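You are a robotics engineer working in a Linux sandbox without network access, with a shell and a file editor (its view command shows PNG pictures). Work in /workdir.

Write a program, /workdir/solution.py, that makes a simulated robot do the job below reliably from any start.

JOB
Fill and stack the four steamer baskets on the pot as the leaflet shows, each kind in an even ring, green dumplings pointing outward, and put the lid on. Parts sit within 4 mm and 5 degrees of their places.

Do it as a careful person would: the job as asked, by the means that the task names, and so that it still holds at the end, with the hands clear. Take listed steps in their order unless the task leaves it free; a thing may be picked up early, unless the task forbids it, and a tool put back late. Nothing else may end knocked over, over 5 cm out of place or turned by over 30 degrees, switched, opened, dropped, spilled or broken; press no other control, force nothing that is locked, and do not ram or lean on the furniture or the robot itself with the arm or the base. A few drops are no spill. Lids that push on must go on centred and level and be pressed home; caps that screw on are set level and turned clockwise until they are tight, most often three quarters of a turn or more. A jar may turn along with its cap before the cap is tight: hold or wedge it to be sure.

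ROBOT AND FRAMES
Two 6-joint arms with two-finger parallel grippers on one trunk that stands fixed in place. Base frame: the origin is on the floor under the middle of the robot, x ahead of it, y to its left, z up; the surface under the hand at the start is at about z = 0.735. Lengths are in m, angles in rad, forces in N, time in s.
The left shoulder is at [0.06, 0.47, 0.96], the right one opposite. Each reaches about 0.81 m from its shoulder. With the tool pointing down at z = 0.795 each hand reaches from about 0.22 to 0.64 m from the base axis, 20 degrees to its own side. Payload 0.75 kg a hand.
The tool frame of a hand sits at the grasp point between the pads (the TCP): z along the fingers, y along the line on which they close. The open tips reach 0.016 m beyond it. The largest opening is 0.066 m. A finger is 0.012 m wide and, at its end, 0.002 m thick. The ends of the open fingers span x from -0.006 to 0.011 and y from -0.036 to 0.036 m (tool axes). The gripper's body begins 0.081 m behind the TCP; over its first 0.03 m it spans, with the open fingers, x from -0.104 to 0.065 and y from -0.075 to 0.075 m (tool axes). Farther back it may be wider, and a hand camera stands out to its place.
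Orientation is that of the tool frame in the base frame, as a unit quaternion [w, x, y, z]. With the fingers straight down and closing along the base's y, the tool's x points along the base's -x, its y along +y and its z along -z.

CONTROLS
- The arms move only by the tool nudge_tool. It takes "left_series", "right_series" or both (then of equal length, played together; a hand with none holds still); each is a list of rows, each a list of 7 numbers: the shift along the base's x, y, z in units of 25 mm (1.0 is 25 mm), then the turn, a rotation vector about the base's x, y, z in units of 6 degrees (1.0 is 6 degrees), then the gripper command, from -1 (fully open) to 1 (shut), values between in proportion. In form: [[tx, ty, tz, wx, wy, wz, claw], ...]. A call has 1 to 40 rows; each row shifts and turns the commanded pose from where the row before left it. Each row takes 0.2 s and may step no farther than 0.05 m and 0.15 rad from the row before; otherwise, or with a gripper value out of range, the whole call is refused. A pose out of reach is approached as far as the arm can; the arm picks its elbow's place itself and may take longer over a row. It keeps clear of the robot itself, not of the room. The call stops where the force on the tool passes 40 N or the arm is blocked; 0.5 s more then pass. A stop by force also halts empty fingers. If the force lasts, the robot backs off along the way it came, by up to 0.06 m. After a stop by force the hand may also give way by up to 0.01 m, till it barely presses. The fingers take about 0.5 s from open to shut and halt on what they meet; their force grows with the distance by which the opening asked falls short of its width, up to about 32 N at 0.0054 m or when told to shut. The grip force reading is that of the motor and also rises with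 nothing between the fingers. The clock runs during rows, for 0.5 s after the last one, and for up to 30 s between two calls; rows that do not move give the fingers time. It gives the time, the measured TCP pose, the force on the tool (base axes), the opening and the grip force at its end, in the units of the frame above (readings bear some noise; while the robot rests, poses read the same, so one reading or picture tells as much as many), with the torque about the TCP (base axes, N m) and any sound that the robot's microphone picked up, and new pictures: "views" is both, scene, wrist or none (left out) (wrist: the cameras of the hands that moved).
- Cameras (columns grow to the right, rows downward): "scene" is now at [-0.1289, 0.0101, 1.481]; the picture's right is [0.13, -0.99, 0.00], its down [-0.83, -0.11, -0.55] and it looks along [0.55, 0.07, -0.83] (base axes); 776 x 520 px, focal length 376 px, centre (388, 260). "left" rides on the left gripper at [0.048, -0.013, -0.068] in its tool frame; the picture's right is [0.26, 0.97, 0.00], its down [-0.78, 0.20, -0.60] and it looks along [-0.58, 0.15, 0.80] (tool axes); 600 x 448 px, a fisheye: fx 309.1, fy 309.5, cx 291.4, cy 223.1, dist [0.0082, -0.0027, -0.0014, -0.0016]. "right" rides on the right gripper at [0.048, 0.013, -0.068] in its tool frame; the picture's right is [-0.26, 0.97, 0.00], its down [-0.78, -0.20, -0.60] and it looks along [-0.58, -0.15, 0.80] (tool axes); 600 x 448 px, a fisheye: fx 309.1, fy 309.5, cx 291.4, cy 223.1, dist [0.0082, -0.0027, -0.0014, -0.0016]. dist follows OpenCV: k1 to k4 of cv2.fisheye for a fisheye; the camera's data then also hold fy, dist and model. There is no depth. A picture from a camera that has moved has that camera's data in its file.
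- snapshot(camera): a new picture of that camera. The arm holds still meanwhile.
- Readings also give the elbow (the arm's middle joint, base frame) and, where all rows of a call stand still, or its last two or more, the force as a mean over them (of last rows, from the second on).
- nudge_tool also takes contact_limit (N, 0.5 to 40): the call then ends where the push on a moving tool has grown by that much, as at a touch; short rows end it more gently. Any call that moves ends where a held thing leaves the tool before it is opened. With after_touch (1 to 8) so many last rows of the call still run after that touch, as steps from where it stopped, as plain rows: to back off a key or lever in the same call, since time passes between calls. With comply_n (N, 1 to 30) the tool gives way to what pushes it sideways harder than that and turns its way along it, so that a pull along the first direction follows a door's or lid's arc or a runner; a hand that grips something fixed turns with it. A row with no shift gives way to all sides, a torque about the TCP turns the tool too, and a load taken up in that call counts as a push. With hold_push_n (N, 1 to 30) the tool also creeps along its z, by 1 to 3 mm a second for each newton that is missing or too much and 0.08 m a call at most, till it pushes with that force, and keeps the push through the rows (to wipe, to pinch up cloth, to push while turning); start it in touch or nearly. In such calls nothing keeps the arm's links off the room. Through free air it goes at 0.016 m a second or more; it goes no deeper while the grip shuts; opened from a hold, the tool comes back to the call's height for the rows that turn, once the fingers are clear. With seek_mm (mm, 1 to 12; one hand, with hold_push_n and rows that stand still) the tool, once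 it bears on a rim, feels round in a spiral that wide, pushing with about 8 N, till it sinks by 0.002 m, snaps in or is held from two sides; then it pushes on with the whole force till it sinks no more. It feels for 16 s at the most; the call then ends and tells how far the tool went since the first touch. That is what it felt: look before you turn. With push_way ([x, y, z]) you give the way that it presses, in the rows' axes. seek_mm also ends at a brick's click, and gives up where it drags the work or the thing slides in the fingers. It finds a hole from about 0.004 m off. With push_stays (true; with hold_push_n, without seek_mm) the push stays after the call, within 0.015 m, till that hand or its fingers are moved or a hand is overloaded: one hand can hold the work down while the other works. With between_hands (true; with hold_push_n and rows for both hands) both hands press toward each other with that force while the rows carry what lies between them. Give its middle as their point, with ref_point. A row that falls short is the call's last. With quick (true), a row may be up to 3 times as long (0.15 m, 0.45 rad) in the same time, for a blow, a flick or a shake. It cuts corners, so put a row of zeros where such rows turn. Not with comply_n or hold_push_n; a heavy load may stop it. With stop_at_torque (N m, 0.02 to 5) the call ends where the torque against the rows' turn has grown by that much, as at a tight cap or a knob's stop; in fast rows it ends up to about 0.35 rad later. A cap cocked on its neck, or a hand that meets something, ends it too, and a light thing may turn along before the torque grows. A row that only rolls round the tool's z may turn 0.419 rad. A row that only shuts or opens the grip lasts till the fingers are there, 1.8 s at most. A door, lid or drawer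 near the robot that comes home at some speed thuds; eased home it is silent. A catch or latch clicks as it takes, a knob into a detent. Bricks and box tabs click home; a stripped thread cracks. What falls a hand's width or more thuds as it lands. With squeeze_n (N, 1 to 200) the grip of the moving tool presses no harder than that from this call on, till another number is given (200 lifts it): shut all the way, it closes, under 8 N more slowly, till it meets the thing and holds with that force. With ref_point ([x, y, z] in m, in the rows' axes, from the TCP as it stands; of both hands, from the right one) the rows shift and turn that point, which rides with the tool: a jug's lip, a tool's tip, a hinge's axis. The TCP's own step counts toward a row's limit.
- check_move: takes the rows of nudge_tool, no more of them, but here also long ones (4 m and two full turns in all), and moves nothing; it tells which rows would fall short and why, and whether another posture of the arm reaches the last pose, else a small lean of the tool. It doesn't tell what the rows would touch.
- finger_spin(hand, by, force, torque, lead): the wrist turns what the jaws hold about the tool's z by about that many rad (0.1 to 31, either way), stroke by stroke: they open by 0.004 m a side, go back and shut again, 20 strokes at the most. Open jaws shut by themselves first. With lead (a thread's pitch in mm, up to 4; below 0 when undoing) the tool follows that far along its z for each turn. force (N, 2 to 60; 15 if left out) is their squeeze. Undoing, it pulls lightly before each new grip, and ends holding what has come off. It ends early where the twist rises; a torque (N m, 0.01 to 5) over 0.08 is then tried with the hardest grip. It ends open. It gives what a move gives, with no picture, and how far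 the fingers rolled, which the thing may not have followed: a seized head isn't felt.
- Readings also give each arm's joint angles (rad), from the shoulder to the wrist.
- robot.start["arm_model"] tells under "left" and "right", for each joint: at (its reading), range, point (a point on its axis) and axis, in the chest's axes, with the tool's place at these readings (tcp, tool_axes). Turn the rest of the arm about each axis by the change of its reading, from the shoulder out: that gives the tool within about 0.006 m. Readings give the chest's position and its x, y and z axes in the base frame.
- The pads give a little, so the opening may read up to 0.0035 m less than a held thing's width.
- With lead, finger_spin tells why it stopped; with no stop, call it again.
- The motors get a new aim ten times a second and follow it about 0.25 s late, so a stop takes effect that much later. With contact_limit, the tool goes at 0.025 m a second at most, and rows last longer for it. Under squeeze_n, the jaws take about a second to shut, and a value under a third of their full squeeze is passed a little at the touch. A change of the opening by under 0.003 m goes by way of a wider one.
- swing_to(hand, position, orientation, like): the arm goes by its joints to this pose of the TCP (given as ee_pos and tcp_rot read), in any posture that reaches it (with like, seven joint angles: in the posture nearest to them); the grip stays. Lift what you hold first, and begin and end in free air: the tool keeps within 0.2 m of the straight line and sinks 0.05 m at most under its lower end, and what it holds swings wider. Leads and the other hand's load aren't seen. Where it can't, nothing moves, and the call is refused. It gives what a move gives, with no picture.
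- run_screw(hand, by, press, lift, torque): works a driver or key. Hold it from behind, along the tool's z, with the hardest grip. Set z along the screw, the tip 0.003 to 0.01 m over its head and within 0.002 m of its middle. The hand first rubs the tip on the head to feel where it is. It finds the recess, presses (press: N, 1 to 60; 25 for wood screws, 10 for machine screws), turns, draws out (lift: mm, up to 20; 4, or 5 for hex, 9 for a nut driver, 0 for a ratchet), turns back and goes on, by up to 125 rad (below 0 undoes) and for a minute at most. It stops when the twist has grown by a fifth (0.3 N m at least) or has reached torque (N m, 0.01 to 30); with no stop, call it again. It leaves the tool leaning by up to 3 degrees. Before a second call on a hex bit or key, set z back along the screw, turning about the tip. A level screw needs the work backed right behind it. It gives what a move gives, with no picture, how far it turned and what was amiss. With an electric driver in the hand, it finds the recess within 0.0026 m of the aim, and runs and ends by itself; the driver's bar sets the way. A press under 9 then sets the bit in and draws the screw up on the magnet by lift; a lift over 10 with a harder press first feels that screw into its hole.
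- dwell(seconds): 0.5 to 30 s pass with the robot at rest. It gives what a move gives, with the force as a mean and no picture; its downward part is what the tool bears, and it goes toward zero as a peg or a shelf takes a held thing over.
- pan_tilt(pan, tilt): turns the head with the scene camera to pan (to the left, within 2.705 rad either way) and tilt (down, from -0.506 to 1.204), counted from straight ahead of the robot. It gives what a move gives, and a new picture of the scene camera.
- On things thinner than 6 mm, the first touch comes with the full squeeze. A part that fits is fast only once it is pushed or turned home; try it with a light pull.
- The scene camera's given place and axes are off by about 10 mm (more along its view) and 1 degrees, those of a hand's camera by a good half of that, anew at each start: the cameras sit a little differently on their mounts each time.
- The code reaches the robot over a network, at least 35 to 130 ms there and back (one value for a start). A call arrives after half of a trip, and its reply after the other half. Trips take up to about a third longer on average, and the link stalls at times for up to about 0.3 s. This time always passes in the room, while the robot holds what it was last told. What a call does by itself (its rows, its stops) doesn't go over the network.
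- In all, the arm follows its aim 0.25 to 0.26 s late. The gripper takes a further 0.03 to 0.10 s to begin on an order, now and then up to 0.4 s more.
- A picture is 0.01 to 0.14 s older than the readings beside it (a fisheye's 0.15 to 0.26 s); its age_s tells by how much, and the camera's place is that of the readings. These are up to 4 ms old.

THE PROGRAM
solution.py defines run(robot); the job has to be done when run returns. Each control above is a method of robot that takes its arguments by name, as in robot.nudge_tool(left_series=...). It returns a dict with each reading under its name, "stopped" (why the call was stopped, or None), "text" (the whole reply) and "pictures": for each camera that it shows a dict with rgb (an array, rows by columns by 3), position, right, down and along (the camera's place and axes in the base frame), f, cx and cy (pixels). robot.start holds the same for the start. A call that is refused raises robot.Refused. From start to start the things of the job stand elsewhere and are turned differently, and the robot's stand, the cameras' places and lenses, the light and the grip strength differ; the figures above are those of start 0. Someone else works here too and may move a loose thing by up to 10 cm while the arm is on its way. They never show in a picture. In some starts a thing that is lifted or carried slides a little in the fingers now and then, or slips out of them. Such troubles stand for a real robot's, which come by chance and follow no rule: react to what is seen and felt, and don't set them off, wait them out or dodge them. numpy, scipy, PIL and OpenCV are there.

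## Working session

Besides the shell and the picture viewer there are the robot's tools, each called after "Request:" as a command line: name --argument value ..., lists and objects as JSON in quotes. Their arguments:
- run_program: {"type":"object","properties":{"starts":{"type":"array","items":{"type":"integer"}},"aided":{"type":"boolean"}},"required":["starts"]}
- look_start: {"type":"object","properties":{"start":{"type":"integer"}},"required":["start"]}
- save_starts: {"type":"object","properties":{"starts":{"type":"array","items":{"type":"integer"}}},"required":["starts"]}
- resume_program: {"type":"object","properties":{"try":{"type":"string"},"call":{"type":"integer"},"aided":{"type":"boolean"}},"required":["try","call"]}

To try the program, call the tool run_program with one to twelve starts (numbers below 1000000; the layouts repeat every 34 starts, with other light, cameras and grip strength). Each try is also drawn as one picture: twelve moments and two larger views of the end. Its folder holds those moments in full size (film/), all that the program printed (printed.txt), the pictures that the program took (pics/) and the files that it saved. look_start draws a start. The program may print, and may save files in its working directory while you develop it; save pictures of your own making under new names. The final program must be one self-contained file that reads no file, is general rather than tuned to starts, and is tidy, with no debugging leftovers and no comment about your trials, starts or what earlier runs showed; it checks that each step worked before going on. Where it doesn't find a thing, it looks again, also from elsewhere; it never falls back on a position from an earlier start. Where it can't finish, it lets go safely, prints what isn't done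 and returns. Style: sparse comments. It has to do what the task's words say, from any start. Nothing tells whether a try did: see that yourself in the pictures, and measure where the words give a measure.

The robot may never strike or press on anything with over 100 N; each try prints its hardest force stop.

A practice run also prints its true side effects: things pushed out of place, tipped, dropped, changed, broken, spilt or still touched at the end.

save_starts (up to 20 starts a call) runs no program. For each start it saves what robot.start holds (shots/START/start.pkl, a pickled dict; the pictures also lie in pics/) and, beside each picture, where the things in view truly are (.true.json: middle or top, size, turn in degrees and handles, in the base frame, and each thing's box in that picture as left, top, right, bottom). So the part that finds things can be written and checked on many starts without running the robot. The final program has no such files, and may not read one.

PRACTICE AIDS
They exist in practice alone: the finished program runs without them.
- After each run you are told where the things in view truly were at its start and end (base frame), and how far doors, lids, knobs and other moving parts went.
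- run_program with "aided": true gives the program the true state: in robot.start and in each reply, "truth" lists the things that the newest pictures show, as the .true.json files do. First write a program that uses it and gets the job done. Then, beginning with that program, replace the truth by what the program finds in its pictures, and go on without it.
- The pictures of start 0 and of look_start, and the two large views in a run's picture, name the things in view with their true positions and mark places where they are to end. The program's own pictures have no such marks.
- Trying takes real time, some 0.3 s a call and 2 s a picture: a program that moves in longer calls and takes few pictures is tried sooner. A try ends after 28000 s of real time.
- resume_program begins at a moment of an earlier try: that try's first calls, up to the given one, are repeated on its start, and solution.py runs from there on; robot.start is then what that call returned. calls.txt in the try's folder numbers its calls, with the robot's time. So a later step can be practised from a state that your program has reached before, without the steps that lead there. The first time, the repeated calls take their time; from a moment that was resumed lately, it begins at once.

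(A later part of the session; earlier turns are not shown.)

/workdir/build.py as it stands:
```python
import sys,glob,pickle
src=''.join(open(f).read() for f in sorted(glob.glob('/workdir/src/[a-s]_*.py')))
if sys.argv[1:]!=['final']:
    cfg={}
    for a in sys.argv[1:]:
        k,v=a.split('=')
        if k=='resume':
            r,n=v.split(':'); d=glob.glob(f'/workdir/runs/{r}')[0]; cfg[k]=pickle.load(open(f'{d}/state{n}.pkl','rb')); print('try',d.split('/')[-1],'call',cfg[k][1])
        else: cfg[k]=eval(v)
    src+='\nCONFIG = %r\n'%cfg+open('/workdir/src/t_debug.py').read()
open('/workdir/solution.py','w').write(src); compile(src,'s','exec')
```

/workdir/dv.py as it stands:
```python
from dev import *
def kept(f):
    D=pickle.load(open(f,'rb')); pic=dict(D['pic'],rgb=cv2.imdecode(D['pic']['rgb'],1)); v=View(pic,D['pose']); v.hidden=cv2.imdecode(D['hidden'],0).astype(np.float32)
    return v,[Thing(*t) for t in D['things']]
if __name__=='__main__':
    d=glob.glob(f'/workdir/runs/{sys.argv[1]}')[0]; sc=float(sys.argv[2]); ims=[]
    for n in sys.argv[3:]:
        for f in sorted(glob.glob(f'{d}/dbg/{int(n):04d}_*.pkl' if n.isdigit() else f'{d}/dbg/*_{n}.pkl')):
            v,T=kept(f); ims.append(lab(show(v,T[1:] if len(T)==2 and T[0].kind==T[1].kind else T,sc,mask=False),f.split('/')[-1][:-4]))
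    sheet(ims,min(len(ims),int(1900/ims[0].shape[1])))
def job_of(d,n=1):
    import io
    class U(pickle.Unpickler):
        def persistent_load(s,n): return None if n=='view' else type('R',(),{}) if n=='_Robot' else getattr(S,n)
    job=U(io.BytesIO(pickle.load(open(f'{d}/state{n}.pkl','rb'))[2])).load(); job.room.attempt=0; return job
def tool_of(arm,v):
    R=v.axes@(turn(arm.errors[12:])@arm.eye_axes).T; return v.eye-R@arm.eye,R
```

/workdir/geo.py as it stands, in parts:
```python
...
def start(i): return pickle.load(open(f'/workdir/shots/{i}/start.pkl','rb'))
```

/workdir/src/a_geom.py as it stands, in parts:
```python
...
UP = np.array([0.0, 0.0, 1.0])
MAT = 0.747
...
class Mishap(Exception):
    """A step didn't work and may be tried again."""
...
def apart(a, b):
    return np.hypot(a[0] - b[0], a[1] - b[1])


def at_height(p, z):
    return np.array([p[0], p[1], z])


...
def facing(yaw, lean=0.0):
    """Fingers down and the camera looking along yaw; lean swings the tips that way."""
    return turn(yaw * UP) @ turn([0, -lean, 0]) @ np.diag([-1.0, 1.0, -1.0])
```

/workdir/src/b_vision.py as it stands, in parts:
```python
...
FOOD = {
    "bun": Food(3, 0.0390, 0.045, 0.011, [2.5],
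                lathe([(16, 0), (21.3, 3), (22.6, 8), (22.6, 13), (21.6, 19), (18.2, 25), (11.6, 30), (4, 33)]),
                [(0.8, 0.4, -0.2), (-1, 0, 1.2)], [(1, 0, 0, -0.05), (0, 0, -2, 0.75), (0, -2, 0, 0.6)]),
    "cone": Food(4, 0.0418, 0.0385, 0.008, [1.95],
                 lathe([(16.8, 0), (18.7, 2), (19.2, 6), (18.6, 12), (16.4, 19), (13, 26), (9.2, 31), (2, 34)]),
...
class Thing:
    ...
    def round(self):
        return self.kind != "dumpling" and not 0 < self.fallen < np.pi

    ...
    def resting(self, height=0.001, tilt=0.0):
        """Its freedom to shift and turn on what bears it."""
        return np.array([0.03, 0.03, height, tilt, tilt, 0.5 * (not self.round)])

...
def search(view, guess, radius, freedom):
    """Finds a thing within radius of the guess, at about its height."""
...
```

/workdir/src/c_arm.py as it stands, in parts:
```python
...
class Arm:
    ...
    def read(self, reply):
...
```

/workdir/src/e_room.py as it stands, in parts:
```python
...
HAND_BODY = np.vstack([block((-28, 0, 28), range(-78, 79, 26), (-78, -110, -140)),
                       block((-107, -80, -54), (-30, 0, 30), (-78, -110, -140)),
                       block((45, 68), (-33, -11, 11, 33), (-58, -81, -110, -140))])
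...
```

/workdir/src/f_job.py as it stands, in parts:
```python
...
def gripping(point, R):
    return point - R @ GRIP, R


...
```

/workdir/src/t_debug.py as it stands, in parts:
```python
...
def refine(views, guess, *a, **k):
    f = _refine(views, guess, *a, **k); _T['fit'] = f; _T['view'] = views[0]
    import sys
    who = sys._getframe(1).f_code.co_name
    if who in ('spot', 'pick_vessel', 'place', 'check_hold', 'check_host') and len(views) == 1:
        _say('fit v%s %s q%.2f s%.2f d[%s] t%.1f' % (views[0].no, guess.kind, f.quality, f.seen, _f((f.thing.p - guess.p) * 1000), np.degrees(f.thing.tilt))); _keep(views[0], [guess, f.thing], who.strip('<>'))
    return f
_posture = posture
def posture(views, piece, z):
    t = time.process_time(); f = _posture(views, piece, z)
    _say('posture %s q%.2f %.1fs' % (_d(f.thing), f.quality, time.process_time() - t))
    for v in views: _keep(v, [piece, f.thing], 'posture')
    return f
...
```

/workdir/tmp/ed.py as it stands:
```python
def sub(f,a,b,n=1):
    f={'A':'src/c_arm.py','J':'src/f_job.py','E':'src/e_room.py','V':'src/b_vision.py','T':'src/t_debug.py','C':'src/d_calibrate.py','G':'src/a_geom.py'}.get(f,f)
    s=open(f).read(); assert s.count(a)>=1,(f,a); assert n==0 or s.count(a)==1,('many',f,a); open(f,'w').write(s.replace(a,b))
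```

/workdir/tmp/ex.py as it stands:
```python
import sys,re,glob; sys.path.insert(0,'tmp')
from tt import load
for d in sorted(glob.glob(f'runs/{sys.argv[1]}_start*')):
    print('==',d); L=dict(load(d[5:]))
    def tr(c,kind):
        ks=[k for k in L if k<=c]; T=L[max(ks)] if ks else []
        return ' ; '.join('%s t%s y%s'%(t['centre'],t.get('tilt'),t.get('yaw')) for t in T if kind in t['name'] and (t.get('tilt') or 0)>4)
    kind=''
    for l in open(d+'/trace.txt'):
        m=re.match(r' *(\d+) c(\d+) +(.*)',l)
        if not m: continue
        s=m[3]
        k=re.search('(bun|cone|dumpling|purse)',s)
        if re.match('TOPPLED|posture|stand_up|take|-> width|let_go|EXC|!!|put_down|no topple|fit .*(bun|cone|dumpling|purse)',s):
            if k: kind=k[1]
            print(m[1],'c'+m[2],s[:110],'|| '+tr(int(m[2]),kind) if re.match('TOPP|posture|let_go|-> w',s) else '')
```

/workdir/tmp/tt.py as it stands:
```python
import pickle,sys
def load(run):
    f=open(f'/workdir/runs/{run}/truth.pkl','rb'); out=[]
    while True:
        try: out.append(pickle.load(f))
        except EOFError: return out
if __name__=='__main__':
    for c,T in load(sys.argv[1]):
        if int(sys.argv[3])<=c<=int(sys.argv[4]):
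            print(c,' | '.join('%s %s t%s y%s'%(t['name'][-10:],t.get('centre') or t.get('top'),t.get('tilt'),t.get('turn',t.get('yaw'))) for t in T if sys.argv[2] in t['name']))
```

```bash
cd /workdir; python3 - <<'E'
import sys; sys.path.insert(0,'tmp')
from ed import sub
sub('J','for height in (0.06, 0.09, 0.13):\n                    p = at_height(piece.p - 0.75 * height','for height in (0.085, 0.115, 0.15):\n                    p = at_height(piece.p - 0.85 * height')
sub('V','0.011, [2.5],','0.011, [2.5, np.pi],')
sub('V','0.008, [1.95],','0.008, [2.04],')
sub('G','MAT = 0.747\n','TABLE, MAT = 0.735, 0.747\n')
sub('V','thing = refine(views, guess, guess.resting(), (10, 7, 5, 3, 2)).thing','thing = refine(views, replace(guess, p=at_height(guess.p, z)), guess.resting(0.0002), (10, 7, 5, 3, 2)).thing')
sub('V','search(view, guess, 0.018, guess.resting()).thing','search(view, guess, 0.018, guess.resting(0.0004)).thing')
sub('J','''        fit = posture(views, piece, MAT)
        if fit.quality < 0.45:
            self.phantoms.append(piece)
            raise Mishap(f"the {piece.kind} isn't where it was")
        piece.p, piece.R, piece.fallen = fit.thing.p, fit.thing.R, fit.thing.fallen
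''','''        supports = [MAT, TABLE] if piece.p[0] < self.room.field.front + 0.02 else [MAT]
        fit = max((posture(views, piece, z) for z in supports), key=lambda fit: fit.quality)
        piece.fallen = 0
        if fit.good:
            piece.p, piece.R, piece.fallen = fit.thing.p, fit.thing.R, fit.thing.fallen
''')
sub('J','''            if all(apart(piece.p, p) > 0.006 for p in self.standing):''','''            if piece.fallen or all(apart(piece.p, p) > 0.006 for p in self.standing):''')
sub('J','''                self.standing.append(piece.p)
            piece.fallen = 0
''','''                self.standing.append(piece.p)
''')
sub('T',"for kind in [order[k0], order[(k0 + 2) % 4], order[(k0 + 1) % 4]]:","for kind in ['purse', 'bun', 'purse']:")
sub('T',"gripping(sp + 0.03 * UP, facing(y, -0.85))","gripping(sp + (0.03 + 0.012 * k0) * UP, facing(y, -0.85 - 0.1 * k0))")
sub('T',"for _ in range(2)], round","for _ in range(3)], round")
sub('T',"        job.room.attempt = 0\n","        job.room.attempt = 0; job.standing = getattr(job, 'standing', [])\n")
sub('T',"job.head.robot = robot\n","job.head.robot = robot\n        if cfg.get('rest'):\n            for a in (job.left, job.right): a.read(robot.start); a.opening = a.width; a.slack *= 0\n")
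E
python3 build.py exp=1; cat > tmp/o3.py <<'E'
import sys; sys.path.insert(0,'.')
from dv import *
for d in sorted(glob.glob('/workdir/runs/044*')):
    fs=sorted(glob.glob(d+'/dbg/*_posture.pkl'))
    for i in range(0,len(fs),3):
        K=[kept(f) for f in fs[i:i+3]]; views=[k[0] for k in K]; pc=K[0][1][0]
        out=[]
        keep=FOOD[pc.kind].falls
        f=posture(views,pc,MAT); print(d[-7:],fs[i][-16:-12],pc.kind,'old %.2f'%K[0][1][1].fallen,'new %.2f q%.2f'%(f.thing.fallen,f.quality),f.thing.p.round(4),round(np.degrees(f.thing.yaw)))
E
python3 tmp/o3.py
```

```text
_start0 0047 bun old 2.50 new 2.50 q0.96 [ 0.3036 -0.0817  0.747 ] -41
_start0 0070 bun old 0.00 new 0.00 q0.95 [ 0.2998 -0.1353  0.7471] 0
_start0 0093 dumpling old 2.06 new 2.06 q0.81 [ 0.5097 -0.2766  0.7469] 174
_start0 0115 dumpling old 2.06 new 2.06 q0.78 [ 0.4431 -0.1306  0.7469] -177
start14 0062 dumpling old 0.00 new 0.00 q0.90 [ 0.3542 -0.1017  0.7471] 164
start14 0222 cone old 1.95 new 2.04 q0.62 [ 0.3838 -0.2646  0.747 ] 132
start14 0236 cone old 1.95 new 2.04 q0.66 [ 0.373  -0.2326  0.7471] 155
start18 0164 cone old 1.95 new 2.04 q0.99 [ 0.3231 -0.1986  0.7471] 110
start18 0195 cone old 0.00 new 0.00 q0.97 [ 0.3265 -0.1956  0.7473] 0
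start24 0048 bun old 2.50 new 2.50 q0.99 [ 0.3372 -0.1097  0.747 ] -18
start24 0073 bun old 2.50 new 2.50 q0.96 [ 0.3487 -0.1383  0.747 ] -14
start24 0190 cone old 1.95 new 2.04 q0.95 [ 0.3976 -0.3596  0.7471] 151
start24 0221 cone old 0.00 new 0.00 q0.87 [ 0.3706 -0.1452  0.7471] 0
_start4 0048 bun old 2.50 new 3.14 q0.85 [ 0.4333 -0.0841  0.7472] 0
_start4 0070 bun old 0.00 new 3.14 q0.94 [ 0.5015 -0.0845  0.7472] 0
_start4 0092 dumpling old 2.06 new 2.06 q0.81 [ 0.3861 -0.1924  0.7471] -91
_start4 0115 dumpling old 0.00 new 0.00 q0.91 [ 0.4068 -0.1493  0.7472] 110
_start7 0222 cone old 1.95 new 2.04 q0.67 [ 0.3437 -0.0533  0.7471] 154
_start7 0236 cone old 0.00 new 0.00 q0.98 [ 0.4189 -0.1168  0.7472] 0
```

Request:
run_program --starts '[0,4,7,14,24]' --aided true

```text
start 0: the program ran to its end; ended at 300 s after 121 calls; force stops 0; side effects: none; picture: runs/045_start0/film.png
truly, at the start (base frame, m): steamer pot middle [0.542, 0.025, 0.784], turned -90.0 degrees; bamboo steamer basket middle [0.378, 0.387, 0.774], turned -90.0 degrees; frozen white bun middle [0.31, -0.122, 0.763], turned -3.0 degrees; frozen white bun middle [0.34, -0.215, 0.763], turned -9.0 degrees; frozen white bun middle [0.318, -0.324, 0.763], turned -83.0 degrees; bamboo steamer basket middle [0.378, 0.207, 0.774], turned -53.0 degrees; frozen yellow corn cone middle [0.395, -0.153, 0.764], turned -81.0 degrees; frozen yellow corn cone middle [0.42, -0.215, 0.764], turned -2.0 degrees; frozen yellow corn cone middle [0.42, -0.295, 0.764], turned -9.0 degrees; frozen yellow corn cone middle [0.42, -0.375, 0.764], turned -3.0 degrees; bamboo steamer basket middle [0.604, 0.42, 0.774], turned -166.0 degrees; frozen green dumpling middle [0.5, -0.135,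 0.761], turned 8.0 degrees; frozen green dumpling middle [0.489, -0.206, 0.761], turned -126.0 degrees; frozen green dumpling middle [0.309, -0.383, 0.761], turned -13.0 degrees; frozen green dumpling middle [0.488, -0.368, 0.761], turned 101.0 degrees; bamboo steamer basket middle [0.556, 0.207, 0.774], turned 21.0 degrees
truly, at the end (base frame, m): steamer pot middle [0.542, 0.025, 0.784], turned -90.0 degrees; bamboo steamer basket middle [0.378, 0.387, 0.774], turned -90.0 degrees; frozen white bun middle [0.305, -0.138, 0.763], turned 0.0 degrees; frozen white bun middle [0.34, -0.215, 0.763], turned -9.0 degrees; frozen white bun middle [0.318, -0.324, 0.763], turned -83.0 degrees; bamboo steamer basket middle [0.378, 0.207, 0.774], turned -53.0 degrees; frozen yellow corn cone middle [0.395, -0.153, 0.764], turned -81.0 degrees; frozen yellow corn cone middle [0.42, -0.215, 0.764], turned -2.0 degrees; frozen yellow corn cone middle [0.346, -0.282, 0.764], turned -20.0 degrees; frozen yellow corn cone middle [0.42, -0.375, 0.764], turned -3.0 degrees; bamboo steamer basket middle [0.604, 0.42, 0.774], turned -166.0 degrees; frozen green dumpling middle [0.5, -0.135, 0.761], turned 8.0 degrees; frozen green dumpling middle [0.489, -0.206, 0.761], turned -126.0 degrees; frozen green dumpling middle [0.309, -0.383, 0.761], turned -13.0 degrees; frozen green dumpling middle [0.488, -0.368, 0.761], turned 101.0 degrees; bamboo steamer basket middle [0.556, 0.207, 0.774], turned 21.0 degrees
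purse [None, True, True] 192
bun [None, True, True] 300

start 4: the program ran to its end; ended at 351 s after 151 calls; force stops 0; side effects: none; picture: runs/045_start4/film.png
truly, at the start (base frame, m): steamer pot middle [0.594, 0.078, 0.784], turned -90.0 degrees; bamboo steamer basket middle [0.428, 0.439, 0.774], turned -90.0 degrees; frozen white bun middle [0.393, -0.083, 0.763], turned 0.0 degrees; frozen white bun middle [0.409, -0.331, 0.763], turned 79.0 degrees; frozen white bun middle [0.393, -0.243, 0.763], turned -5.0 degrees; bamboo steamer basket middle [0.429, 0.259, 0.774], turned -53.0 degrees; frozen yellow corn cone middle [0.363, -0.152, 0.764], turned -41.0 degrees; frozen yellow corn cone middle [0.473, -0.163, 0.764], turned -2.0 degrees; frozen yellow corn cone middle [0.473, -0.243, 0.764], turned -9.0 degrees; frozen yellow corn cone middle [0.474, -0.323, 0.764], turned -2.0 degrees; bamboo steamer basket middle [0.606, 0.44, 0.774], turned -16.0 degrees; frozen green dumpling middle [0.583, -0.072, 0.761], turned 97.0 degrees; frozen green dumpling middle [0.547, -0.14, 0.761], turned -29.0 degrees; frozen green dumpling middle [0.559, -0.221, 0.761], turned 145.0 degrees; frozen green dumpling middle [0.554, -0.322, 0.761], turned -8.0 degrees; bamboo steamer basket middle [0.607, 0.26, 0.774], turned 21.0 degrees
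truly, at the end (base frame, m): steamer pot middle [0.594, 0.078, 0.784], turned -90.0 degrees; bamboo steamer basket middle [0.428, 0.439, 0.774], turned -90.0 degrees; frozen white bun middle [0.393, -0.083, 0.763], turned 0.0 degrees; frozen white bun middle [0.405, -0.202, 0.763], turned 71.0 degrees; frozen white bun middle [0.393, -0.247, 0.763], turned -4.0 degrees; bamboo steamer basket middle [0.429, 0.259, 0.774], turned -53.0 degrees; frozen yellow corn cone middle [0.361, -0.15, 0.764], turned -43.0 degrees; frozen yellow corn cone middle [0.473, -0.163, 0.764], turned -2.0 degrees; frozen yellow corn cone middle [0.473, -0.243, 0.764], turned -9.0 degrees; frozen yellow corn cone middle [0.474, -0.323, 0.764], turned -2.0 degrees; bamboo steamer basket middle [0.606, 0.44, 0.774], turned -16.0 degrees; frozen green dumpling middle [0.583, -0.072, 0.761], turned 97.0 degrees; frozen green dumpling middle [0.547, -0.14, 0.761], turned -29.0 degrees; frozen green dumpling middle [0.559, -0.221, 0.761], turned 145.0 degrees; frozen green dumpling middle [0.554, -0.322, 0.761], turned -8.0 degrees; bamboo steamer basket middle [0.607, 0.26, 0.774], turned 21.0 degrees
purse [None, True, True] 197
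bun [None, None, True] 351

start 7: the program ran to its end; ended at 334 s after 145 calls; force stops 0; side effects: none; picture: runs/045_start7/film.png
truly, at the start (base frame, m): steamer pot middle [0.542, 0.125, 0.784], turned -90.0 degrees; bamboo steamer basket middle [0.378, 0.487, 0.774], turned -90.0 degrees; frozen white bun middle [0.293, -0.021, 0.763], turned -52.0 degrees; frozen white bun middle [0.309, -0.26, 0.763], turned -172.0 degrees; frozen white bun middle [0.35, -0.147, 0.763], turned -51.0 degrees; bamboo steamer basket middle [0.378, 0.307, 0.774], turned -53.0 degrees; frozen yellow corn cone middle [0.42, -0.115, 0.764], turned -3.0 degrees; frozen yellow corn cone middle [0.42, -0.195, 0.764], turned -9.0 degrees; frozen yellow corn cone middle [0.42, -0.275, 0.764], turned -3.0 degrees; bamboo steamer basket middle [0.556, 0.487, 0.774], turned -16.0 degrees; frozen green dumpling middle [0.576, -0.098, 0.761], turned -125.0 degrees; frozen green dumpling middle [0.505, -0.093, 0.761], turned -67.0 degrees; frozen green dumpling middle [0.5, -0.195, 0.761], turned -5.0 degrees; frozen green dumpling middle [0.5, -0.275, 0.761], turned -9.0 degrees; bamboo steamer basket middle [0.556, 0.307, 0.774], turned 21.0 degrees; frozen pink rice purse middle [0.566, -0.019, 0.762], turned 34.0 degrees
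truly, at the end (base frame, m): steamer pot middle [0.542, 0.125, 0.784], turned -90.0 degrees; bamboo steamer basket middle [0.378, 0.487, 0.774], turned -90.0 degrees; frozen white bun middle [0.317, -0.014, 0.763], turned -96.0 degrees; frozen white bun middle [0.309, -0.26, 0.763], turned -172.0 degrees; frozen white bun middle [0.35, -0.147, 0.763], turned -51.0 degrees; bamboo steamer basket middle [0.378, 0.307, 0.774], turned -53.0 degrees; frozen yellow corn cone middle [0.675, 0.147, 0.764], turned -83.0 degrees; frozen yellow corn cone middle [0.42, -0.115, 0.764], turned -3.0 degrees; frozen yellow corn cone middle [0.42, -0.195, 0.764], turned -9.0 degrees; frozen yellow corn cone middle [0.42, -0.275, 0.764], turned -3.0 degrees; bamboo steamer basket middle [0.556, 0.487, 0.774], turned -16.0 degrees; frozen green dumpling middle [0.576, -0.098, 0.761], turned -125.0 degrees; frozen green dumpling middle [0.505, -0.093, 0.761], turned -67.0 degrees; frozen green dumpling middle [0.5, -0.195, 0.761], turned -5.0 degrees; frozen green dumpling middle [0.5, -0.275, 0.761], turned -9.0 degrees; bamboo steamer basket middle [0.556, 0.307, 0.774], turned 21.0 degrees
purse [None, True, True] 218
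fix: something is in the right hand's way
fix: something is in the right hand's way
FAILED bun GiveUp("something is in the right hand's way")

start 14: the program ran to its end; ended at 379 s after 157 calls; force stops 0; side effects: none; picture: runs/045_start14/film.png
truly, at the start (base frame, m): steamer pot middle [0.542, 0.125, 0.784], turned -90.0 degrees; bamboo steamer basket middle [0.378, 0.487, 0.774], turned -90.0 degrees; frozen white bun middle [0.307, -0.046, 0.763], turned -8.0 degrees; frozen white bun middle [0.345, -0.297, 0.763], turned -179.0 degrees; frozen white bun middle [0.34, -0.195, 0.763], turned -5.0 degrees; bamboo steamer basket middle [0.378, 0.307, 0.774], turned -53.0 degrees; frozen yellow corn cone middle [0.42, -0.035, 0.764], turned 8.0 degrees; frozen yellow corn cone middle [0.42, -0.115, 0.764], turned -3.0 degrees; frozen yellow corn cone middle [0.42, -0.195, 0.764], turned -9.0 degrees; frozen yellow corn cone middle [0.42, -0.275, 0.764], turned -3.0 degrees; bamboo steamer basket middle [0.592, 0.536, 0.774], turned -73.0 degrees; frozen green dumpling middle [0.483, -0.024, 0.761], turned -24.0 degrees; frozen green dumpling middle [0.537, -0.145, 0.761], turned -31.0 degrees; frozen green dumpling middle [0.521, -0.216, 0.761], turned 158.0 degrees; frozen green dumpling middle [0.5, -0.275, 0.761], turned -9.0 degrees; bamboo steamer basket middle [0.556, 0.307, 0.774], turned 21.0 degrees
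truly, at the end (base frame, m): steamer pot middle [0.542, 0.125, 0.784], turned -90.0 degrees; bamboo steamer basket middle [0.378, 0.487, 0.774], turned -90.0 degrees; frozen white bun middle [0.307, -0.046, 0.763], turned -8.0 degrees; frozen white bun middle [0.345, -0.297, 0.763], turned -179.0 degrees; frozen white bun middle [0.309, -0.198, 0.763], turned 119.0 degrees; bamboo steamer basket middle [0.378, 0.307, 0.774], turned -53.0 degrees; frozen yellow corn cone middle [0.42, -0.035, 0.764], turned 8.0 degrees; frozen yellow corn cone middle [0.42, -0.115, 0.764], turned -3.0 degrees; frozen yellow corn cone middle [0.42, -0.195, 0.764], turned -9.0 degrees; frozen yellow corn cone middle [0.42, -0.275, 0.764], turned -3.0 degrees; bamboo steamer basket middle [0.592, 0.536, 0.774], turned -73.0 degrees; frozen green dumpling middle [0.483, -0.024, 0.761], turned -24.0 degrees; frozen green dumpling middle [0.537, -0.145, 0.761], turned -32.0 degrees; frozen green dumpling middle [0.521, -0.216, 0.761], turned 157.0 degrees; frozen green dumpling middle [0.5, -0.275, 0.761], turned -9.0 degrees; bamboo steamer basket middle [0.556, 0.307, 0.774], turned 21.0 degrees
purse [None, True, True] 199
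bun [True, True, None] 285
purse [None, True, True] 379

start 24: the program ran to its end; ended at 259 s after 114 calls; force stops 1, the hardest at 40 N; side effects: none; picture: runs/045_start24/film.png
truly, at the start (base frame, m): steamer pot middle [0.541, 0.033, 0.784], turned -90.0 degrees; bamboo steamer basket middle [0.375, 0.394, 0.774], turned -90.0 degrees; frozen white bun middle [0.514, -0.387, 0.763], turned 145.0 degrees; frozen white bun middle [0.34, -0.208, 0.763], turned -8.0 degrees; frozen white bun middle [0.341, -0.288, 0.763], turned -5.0 degrees; bamboo steamer basket middle [0.376, 0.214, 0.774], turned -53.0 degrees; frozen yellow corn cone middle [0.42, -0.127, 0.764], turned 8.0 degrees; frozen yellow corn cone middle [0.42, -0.207, 0.764], turned -2.0 degrees; frozen yellow corn cone middle [0.421, -0.287, 0.764], turned -9.0 degrees; frozen yellow corn cone middle [0.421, -0.367, 0.764], turned -2.0 degrees; bamboo steamer basket middle [0.587, 0.464, 0.774], turned 55.0 degrees; frozen green dumpling middle [0.492, -0.117, 0.761], turned 32.0 degrees; frozen green dumpling middle [0.5, -0.207, 0.761], turned 6.0 degrees; frozen green dumpling middle [0.514, -0.305, 0.761], turned 103.0 degrees; frozen green dumpling middle [0.29, -0.35, 0.761], turned 149.0 degrees; bamboo steamer basket middle [0.658, 0.237, 0.774], turned 94.0 degrees
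truly, at the end (base frame, m): steamer pot middle [0.541, 0.033, 0.784], turned -90.0 degrees; bamboo steamer basket middle [0.375, 0.394, 0.774], turned -90.0 degrees; frozen white bun middle [0.489, -0.332, 0.763], turned 177.0 degrees; frozen white bun middle [0.34, -0.208, 0.763], turned -8.0 degrees; frozen white bun middle [0.341, -0.288, 0.763], turned -5.0 degrees; bamboo steamer basket middle [0.376, 0.214, 0.774], turned -53.0 degrees; frozen yellow corn cone middle [0.42, -0.127, 0.764], turned 8.0 degrees; frozen yellow corn cone middle [0.42, -0.207, 0.764], turned -2.0 degrees; frozen yellow corn cone middle [0.421, -0.287, 0.764], turned -9.0 degrees; frozen yellow corn cone middle [0.421, -0.367, 0.764], turned -2.0 degrees; bamboo steamer basket middle [0.587, 0.464, 0.774], turned 55.0 degrees; frozen green dumpling middle [0.492, -0.117, 0.761], turned 32.0 degrees; frozen green dumpling middle [0.5, -0.207, 0.761], turned 6.0 degrees; frozen green dumpling middle [0.515, -0.303, 0.761], turned 105.0 degrees; frozen green dumpling middle [0.29, -0.35, 0.761], turned 149.0 degrees; bamboo steamer basket middle [0.658, 0.237, 0.774], turned 94.0 degrees
FAILED purse Mishap("the right arm was stopped in row 4 (right hand): the force on the tool passed its limit at 40 N (the readings are from after the stop) (hand on the robot's body); the commanded pose is now the measured one")
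FAILED bun Mishap('the right arm was stopped in row 14 (right hand): the held thing left the tool; the commanded pose is now the measured one')
purse [None, True, True] 259
```

```bash
cd /workdir; python3 tmp/ex.py 045 | grep -v -E " fit v| stand_up|take" | cut -c1-170; grep -B6 -A1 '!!' runs/045_start24/trace.txt | cut -c1-150 | head -30; sed -n '/TOPPLED bun/,$p' runs/045_start7/trace.txt | cut -c1-140 | head -40
```

```text
== runs/045_start0
98 c40 -> width 31.6 force 9.2 || 
108 c43 let_go r 0.048 || 
111 c45 TOPPLED purse || 
133 c53 posture purse(613.3 -301.3 747.2 y166.0 t0.0 FALLEN90) q0.91 0.4s || 
143 c59 -> width 31.6 force 8.6 || 
157 c64 let_go r 0.048 || 
187 c75 posture purse(499.8 -278.0 747.1 y0.0 t0.0) q0.97 0.4s || 
206 c85 -> width 44.7 force 8.4 || 
214 c88 let_go r 0.061 || [0.319, -0.144, 0.821] t85 y66.0
216 c90 TOPPLED bun || [0.308, -0.117, 0.763] t143 y-108.0
242 c99 posture bun(306.3 -118.2 747.0 y111.5 t0.0 FALLEN143) q0.93 0.5s || [0.308, -0.117, 0.763] t143 y-108.0
254 c103 -> width 44.9 force 7.8 || [0.308, -0.117, 0.763] t143 y-108.0
267 c108 let_go r 0.061 || [0.324, -0.152, 0.776] t46 y12.0
295 c119 posture bun(302.2 -135.8 747.0 y0.0 t0.0) q0.89 0.5s || 
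== runs/045_start14
96 c38 -> width 32.0 force 9.3 || 
105 c41 let_go r 0.048 || 
108 c43 TOPPLED purse || 
135 c52 posture purse(352.1 -131.4 747.3 y154.1 t0.0 FALLEN90) q0.95 0.4s || 
150 c57 -> width 32.4 force 8.1 || 
164 c62 let_go r 0.048 || 
193 c73 posture purse(339.2 -121.1 747.2 y0.0 t0.0) q0.96 0.4s || 
213 c82 -> width 44.6 force 8.4 || 
223 c85 let_go r 0.061 || [0.345, -0.22, 0.777] t94 y46.0
225 c87 TOPPLED bun || [0.305, -0.222, 0.763] t143 y34.0
255 c100 posture bun(300.5 -221.8 747.2 y0.1 t0.0 FALLEN143) q0.96 0.5s || [0.305, -0.222, 0.763] t143 y34.0
266 c105 -> width 44.0 force 8.0 || [0.305, -0.223, 0.763] t143 y34.0
277 c110 let_go r 0.060 || [0.329, -0.21, 0.772] t49 y110.0
297 c120 -> width 31.6 force 8.0 || 
308 c123 let_go r 0.048 || 
311 c125 TOPPLED purse || 
328 c133 posture purse(611.7 -98.0 747.0 y-165.6 t0.0 FALLEN90) q0.93 0.4s || 
342 c140 -> width 31.6 force 8.5 || 
356 c145 let_go r 0.048 || 
374 c155 posture purse(598.1 -78.8 747.0 y0.0 t0.0) q0.95 0.4s || 
== runs/045_start24
96 c38 -> width 32.3 force 8.1 || 
107 c41 !! stopped in row 4 (right hand): the force on the tool passed its limit at 40 N (the readings are from after  
110 c44 put_down r 
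120 c46 let_go r 0.048 || 
139 c56 -> width 44.2 force 8.4 || 
145 c58 !! stopped in row 14 (right hand): the held thing left the tool; the commanded pose is now the measured one |  
162 c69 -> width 32.3 force 8.1 || 
172 c72 let_go r 0.048 || 
175 c74 TOPPLED purse || 
200 c83 posture purse(361.2 -137.5 747.0 y0.0 t0.0) q0.98 0.4s || 
212 c89 posture purse(613.2 -195.6 747.0 y-104.2 t0.0 FALLEN90) q0.94 0.4s || 
226 c97 -> width 32.0 force 8.7 || 
240 c102 let_go r 0.048 || 
255 c112 posture purse(649.5 -178.9 747.0 y0.0 t0.0) q0.97 0.5s || 
== runs/045_start4
100 c41 -> width 32.5 force 8.0 || 
110 c44 let_go r 0.049 || 
112 c46 TOPPLED purse || 
137 c55 posture purse(394.3 -193.3 747.2 y133.1 t0.0 FALLEN90) q0.92 0.4s || 
150 c63 -> width 31.8 force 7.5 || 
164 c68 let_go r 0.048 || 
191 c78 posture purse(452.5 -96.4 747.2 y0.0 t0.0) q0.95 0.4s || 
211 c88 -> width 44.1 force 8.7 || 
221 c91 let_go r 0.060 || [0.389, -0.191, 0.773] t95 y-1.0
223 c93 TOPPLED bun || [0.393, -0.205, 0.763] t143 y-13.0
248 c102 posture bun(393.9 -201.6 747.3 y-101.6 t0.0 FALLEN143) q0.91 0.5s || [0.393, -0.205, 0.763] t143 y-13.0
261 c111 -> width 44.9 force 9.0 || [0.394, -0.206, 0.763] t143 y-13.0
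273 c116 let_go r 0.061 || [0.39, -0.189, 0.772] t47 y44.0
300 c127 posture bun(380.5 -181.3 746.9 y0.0 t0.0 FALLEN180) q0.76 0.5s || [0.383, -0.184, 0.77] t28 y45.0
313 c135 -> width 44.4 force 8.6 || [0.383, -0.184, 0.77] t27 y46.0
324 c140 let_go r 0.060 || [0.387, -0.182, 0.772] t64 y52.0
351 c151 posture bun(404.1 -202.5 747.2 y0.0 t0.0) q0.84 0.5s || 
== runs/045_start7
96 c38 -> width 32.3 force 9.8 || 
106 c41 let_go r 0.048 || 
109 c43 TOPPLED purse || 
137 c52 posture purse(367.6 -66.6 747.1 y-177.1 t0.0 FALLEN90) q0.81 0.4s || 
153 c60 -> width 31.9 force 7.8 || 
167 c65 let_go r 0.048 || 
195 c76 posture purse(322.1 -73.8 747.0 y0.0 t0.0) q0.34 0.4s || 
218 c84 posture purse(368.4 -36.7 747.2 y0.0 t0.0) q0.90 0.4s || 
236 c93 -> width 44.4 force 7.7 || 
244 c96 let_go r 0.060 || [0.314, -0.062, 0.831] t88 y51.0
246 c98 TOPPLED bun || [0.317, -0.014, 0.763] t143 y-96.0
273 c107 posture bun(320.3 -15.6 747.3 y171.8 t0.0 FALLEN143) q0.93 0.5s || [0.317, -0.014, 0.763] t143 y-96.0
285 c118 EXC Mishap("something is in the right hand's way") 
285 c118 EXC Mishap("something is in the right hand's way") 
313 c130 posture bun(320.5 -15.3 747.3 y173.1 t0.0 FALLEN143) q0.95 0.5s || [0.317, -0.014, 0.763] t143 y-96.0
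326 c141 EXC Mishap("something is in the right hand's way") 
326 c141 EXC Mishap("something is in the right hand's way") 
    91 c35 fit v35 purse q0.98 s0.86 d[-0.9 0.5 0.1] t0.0
    94 c37 mv r n2 to 623.0 -370.5 769.5 err[0.9 -0.2 -0.9] rot0.5 F[2 2 -1] w50.2 q4,5,6[-1.3 0.7 1.9] calls2 
    94 c37 take r purse(628.0 -373.4 747.1 y0.0 t0.0)
    96 c38   -> width 32.3 force 8.1
    98 c39 mv r n1 to 623.0 -370.5 825.5 err[0.4 -1.8 -2.4] rot0.5 F[2 1 -4] w32.3 q4,5,6[-1.2 0.7 1.7] calls1 
   106 c40 mv r n3 to 332.4 -135.6 822.1 err[-0.3 5.6 19.1] rot2.6 F[-3 -9 25] w32.3 q4,5,6[-1.0 1.2 -0.9] calls1 
   107 c41 !! stopped in row 4 (right hand): the force on the tool passed its limit at 40 N (the readings are from after the stop) (hand on the robot'
   107 c41 mv r n1 to 332.4 -135.6 782.1 err[4.6 5.0 49.8] rot2.9 F[3 3 -3] w32.3 q4,5,6[-1.0 1.2 -0.9] calls1 
--
   133 c51 mv r n1 to 522.1 -379.6 825.4 err[1.1 0.9 -4.9] rot1.2 F[-4 -2 2] w61.4 q4,5,6[-1.2 0.9 2.1] calls1 
   133 c52 fit v52 bun q0.98 s0.80 d[-0.7 -0.4 0.9] t0.0
   137 c55 mv r n2 to 521.4 -380.0 770.2 err[0.9 -0.6 -0.4] rot0.9 F[-1 -1 -1] w61.4 q4,5,6[-1.3 0.9 2.3] calls3 
   137 c55 take r bun(525.5 -384.1 747.8 y0.0 t0.0)
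   139 c56   -> width 44.2 force 8.4
   141 c57 mv r n1 to 521.4 -380.0 826.2 err[3.0 2.0 0.7] rot0.4 F[1 2 -4] w44.2 q4,5,6[-1.2 0.9 2.1] calls1 
   145 c58 !! stopped in row 14 (right hand): the held thing left the tool; the commanded pose is now the measured one | 
   145 c58 mv r n1 to 441.5 -117.7 822.1 err[55.7 -172.2 10.9] rot131.8 F[2 1 0] w26.7 q4,5,6[-1.2 0.9 1.0] calls1 
   246 c98 TOPPLED bun
   252 c99 mv r n1 to 330.0 -480.0 1100.0 err[0.7 -1.5 -4.3] rot3.2 F[2 -0 -2] w60.5 q4,5,6[-0.0 1.7 -0.0] calls1 
   252 c100 note_food [v100]
   252 c100   -> bun3 cone3 dumpling4 purse4
   252 c100 examine bun(332.6 -17.5 747.0 y0.0 t0.0)
   257 c101   mv r n1 to 296.5 -80.1 832.0 err[-3.1 0.1 2.2] rot0.6 F[-2 -5 0] w66.0 q4,5,6[-0.0 1.0 0.1] calls1 
   263 c103   mv r n1 to 399.6 -2.7 832.0 err[-0.7 -0.3 -0.4] rot0.2 F[-7 -10 1] w66.0 q4,5,6[-0.0 1.4 -2.4] calls1 
   273 c106   mv r n1 to 296.5 45.0 832.0 err[0.3 -2.2 -15.0] rot1.6 F[4 9 -2] w66.0 q4,5,6[-0.0 1.3 2.3] calls2 
   273 c107   posture bun(320.3 -15.6 747.3 y171.8 t0.0 FALLEN143) q0.93 0.5s
   273 c107   -> bun(320.3 -15.6 747.3 y171.8 t0.0 FALLEN143)
   273 c107 stand_up bun(320.3 -15.6 747.3 y171.8 t0.0 FALLEN143)
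   273 c107   pick r bun(320.3 -15.6 747.3 y171.8 t0.0 FALLEN143)
   276 c108     mv r n1 to 296.5 -12.2 832.6 err[-1.1 3.0 12.3] rot1.7 F[1 8 -4] w62.9 q4,5,6[-1.1 1.2 2.2] calls1 
   276 c109     fit v109 bun q0.85 s0.86 d[0.3 -0.9 0.1] t0.0
   285 c118     mv r n2 to 313.4 -15.5 776.7 err[-3.6 0.7 4.0] rot3.4 F[0 -1 1] w62.9 q4,5,6[-1.1 1.1 2.3] calls9 14.2 13.9 13.9 14.0 14.0 1
   285 c118     EXC Mishap("something is in the right hand's way")
   285 c118   EXC Mishap("something is in the right hand's way")
   285 c118 recover 
   288 c121   mv r n1 to 309.7 -14.9 830.6 err[-5.1 -0.6 -6.6] rot0.9 F[2 7 -4] w62.9 q4,5,6[-1.1 1.2 2.2] calls1 
   293 c122   mv r n1 to 330.0 -480.0 1100.0 err[3.7 -0.0 3.6] rot0.7 F[1 -0 -3] w62.9 q4,5,6[-0.0 1.7 0.1] calls1 
   293 c123 note_food [v123]
   293 c123   -> bun3 cone1 dumpling4 purse4
   293 c123 examine bun(332.4 -17.7 747.0 y0.0 t0.0)
   298 c124   mv r n1 to 281.3 -68.7 832.0 err[-1.8 2.8 2.7] rot0.4 F[-2 -5 1] w66.0 q4,5,6[-0.0 1.0 0.4] calls1 
   303 c126   mv r n1 to 404.6 -17.7 832.0 err[1.8 -3.1 -2.9] rot0.5 F[-1 -1 2] w66.0 q4,5,6[-0.0 1.3 -2.1] calls1 
   313 c129   mv r n1 to 312.4 49.5 832.0 err[1.3 -0.4 1.3] rot0.2 F[-2 -5 0] w66.0 q4,5,6[-0.0 1.4 2.5] calls2 
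   313 c130   posture bun(320.5 -15.3 747.3 y173.1 t0.0 FALLEN143) q0.95 0.5s
   313 c130   -> bun(320.5 -15.3 747.3 y173.1 t0.0 FALLEN143)
   313 c130 stand_up bun(320.5 -15.3 747.3 y173.1 t0.0 FALLEN143)
   313 c130   pick r bun(320.5 -15.3 747.3 y173.1 t0.0 FALLEN143)
   317 c131     mv r n1 to 296.7 -12.4 832.7 err[-2.2 -0.8 -3.1] rot0.8 F[2 7 -4] w62.9 q4,5,6[-1.1 1.2 2.3] calls1 
   317 c132     fit v132 bun q0.79 s1.00 d[-2.4 -0.5 0.5] t0.0
   326 c141     mv r n2 to 310.8 -14.9 777.1 err[-4.8 0.5 4.7] rot3.6 F[1 4 -0] w61.2 q4,5,6[-1.1 1.1 2.3] calls9 14.0 13.9 13.9 13.9 14.0 1
   326 c141     EXC Mishap("something is in the right hand's way")
   326 c141   EXC Mishap("something is in the right hand's way")
   326 c141 Traceback (most recent call last):
  File "solution.py", line 2067, in experiment
    print(kind, [job.persist(fix, tries=2) for _ in range(3)], round(_T['t']))
                 ~~~~~~~~~~~^^^^^^^^^^^^^^
  File "solution.py", line 1222, in persist
```

```bash
cd /workdir; ls runs/045_start24/film; sed -n '36,44p' runs/045_start24/calls.txt | cut -c1-300; python3 - <<'E'
import sys; sys.path.insert(0,'.')
from dv import *
import pickle
st=pickle.load(open(glob.glob('shots/*/start.pkl')[0],'rb')); print(st.keys()); print({k:v for k,v in st['arm_model'].items() if k not in('left','right')})
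R=facing(np.radians(171.8),-0.79); p=np.array([0.310,-0.0148,0.781]); B=p+HAND_BODY@R.T; print(B[np.argsort(B[:,0])[:8]].round(3), p-0.2*R[:,2])
E
```

```text
00_0s.png
01_8s.png
02_28s.png
03_50s.png
04_83s.png
05_98s.png
06_127s.png
07_145s.png
08_171s.png
09_203s.png
10_241s.png
11_259s.png
36 92.7 s nudge_tool
37 93.7 s nudge_tool
38 96.1 s nudge_tool
39 98.1 s nudge_tool
40 105.7 s nudge_tool
41 106.8 s nudge_tool
42 107.6 s nudge_tool
43 108.4 s nudge_tool
44 110.2 s nudge_tool
dict_keys(['stopped', 'text', 't', 'left_ee_pos', 'left_tcp_rot', 'left_force', 'left_wrist_torque', 'left_gripper_width', 'left_grip_force', 'left_joint angles', 'left_elbow', 'right_ee_pos', 'right_tcp_rot', 'right_force', 'right_wrist_torque', 'right_gripper_width', 'right_grip_force', 'right_joint angles', 'right_elbow', 'chest position', 'chest axes', 'head pan, tilt', 'pictures', 'arm_model'])
{}
[[ 0.133 -0.02   0.804]
 [ 0.137  0.01   0.804]
 [ 0.141  0.04   0.804]
 [ 0.152 -0.022  0.823]
 [ 0.154 -0.023  0.782]
 [ 0.156  0.007  0.823]
 [ 0.158  0.007  0.782]
 [ 0.16   0.037  0.823]] [0.1694 0.0055 0.9218]
```

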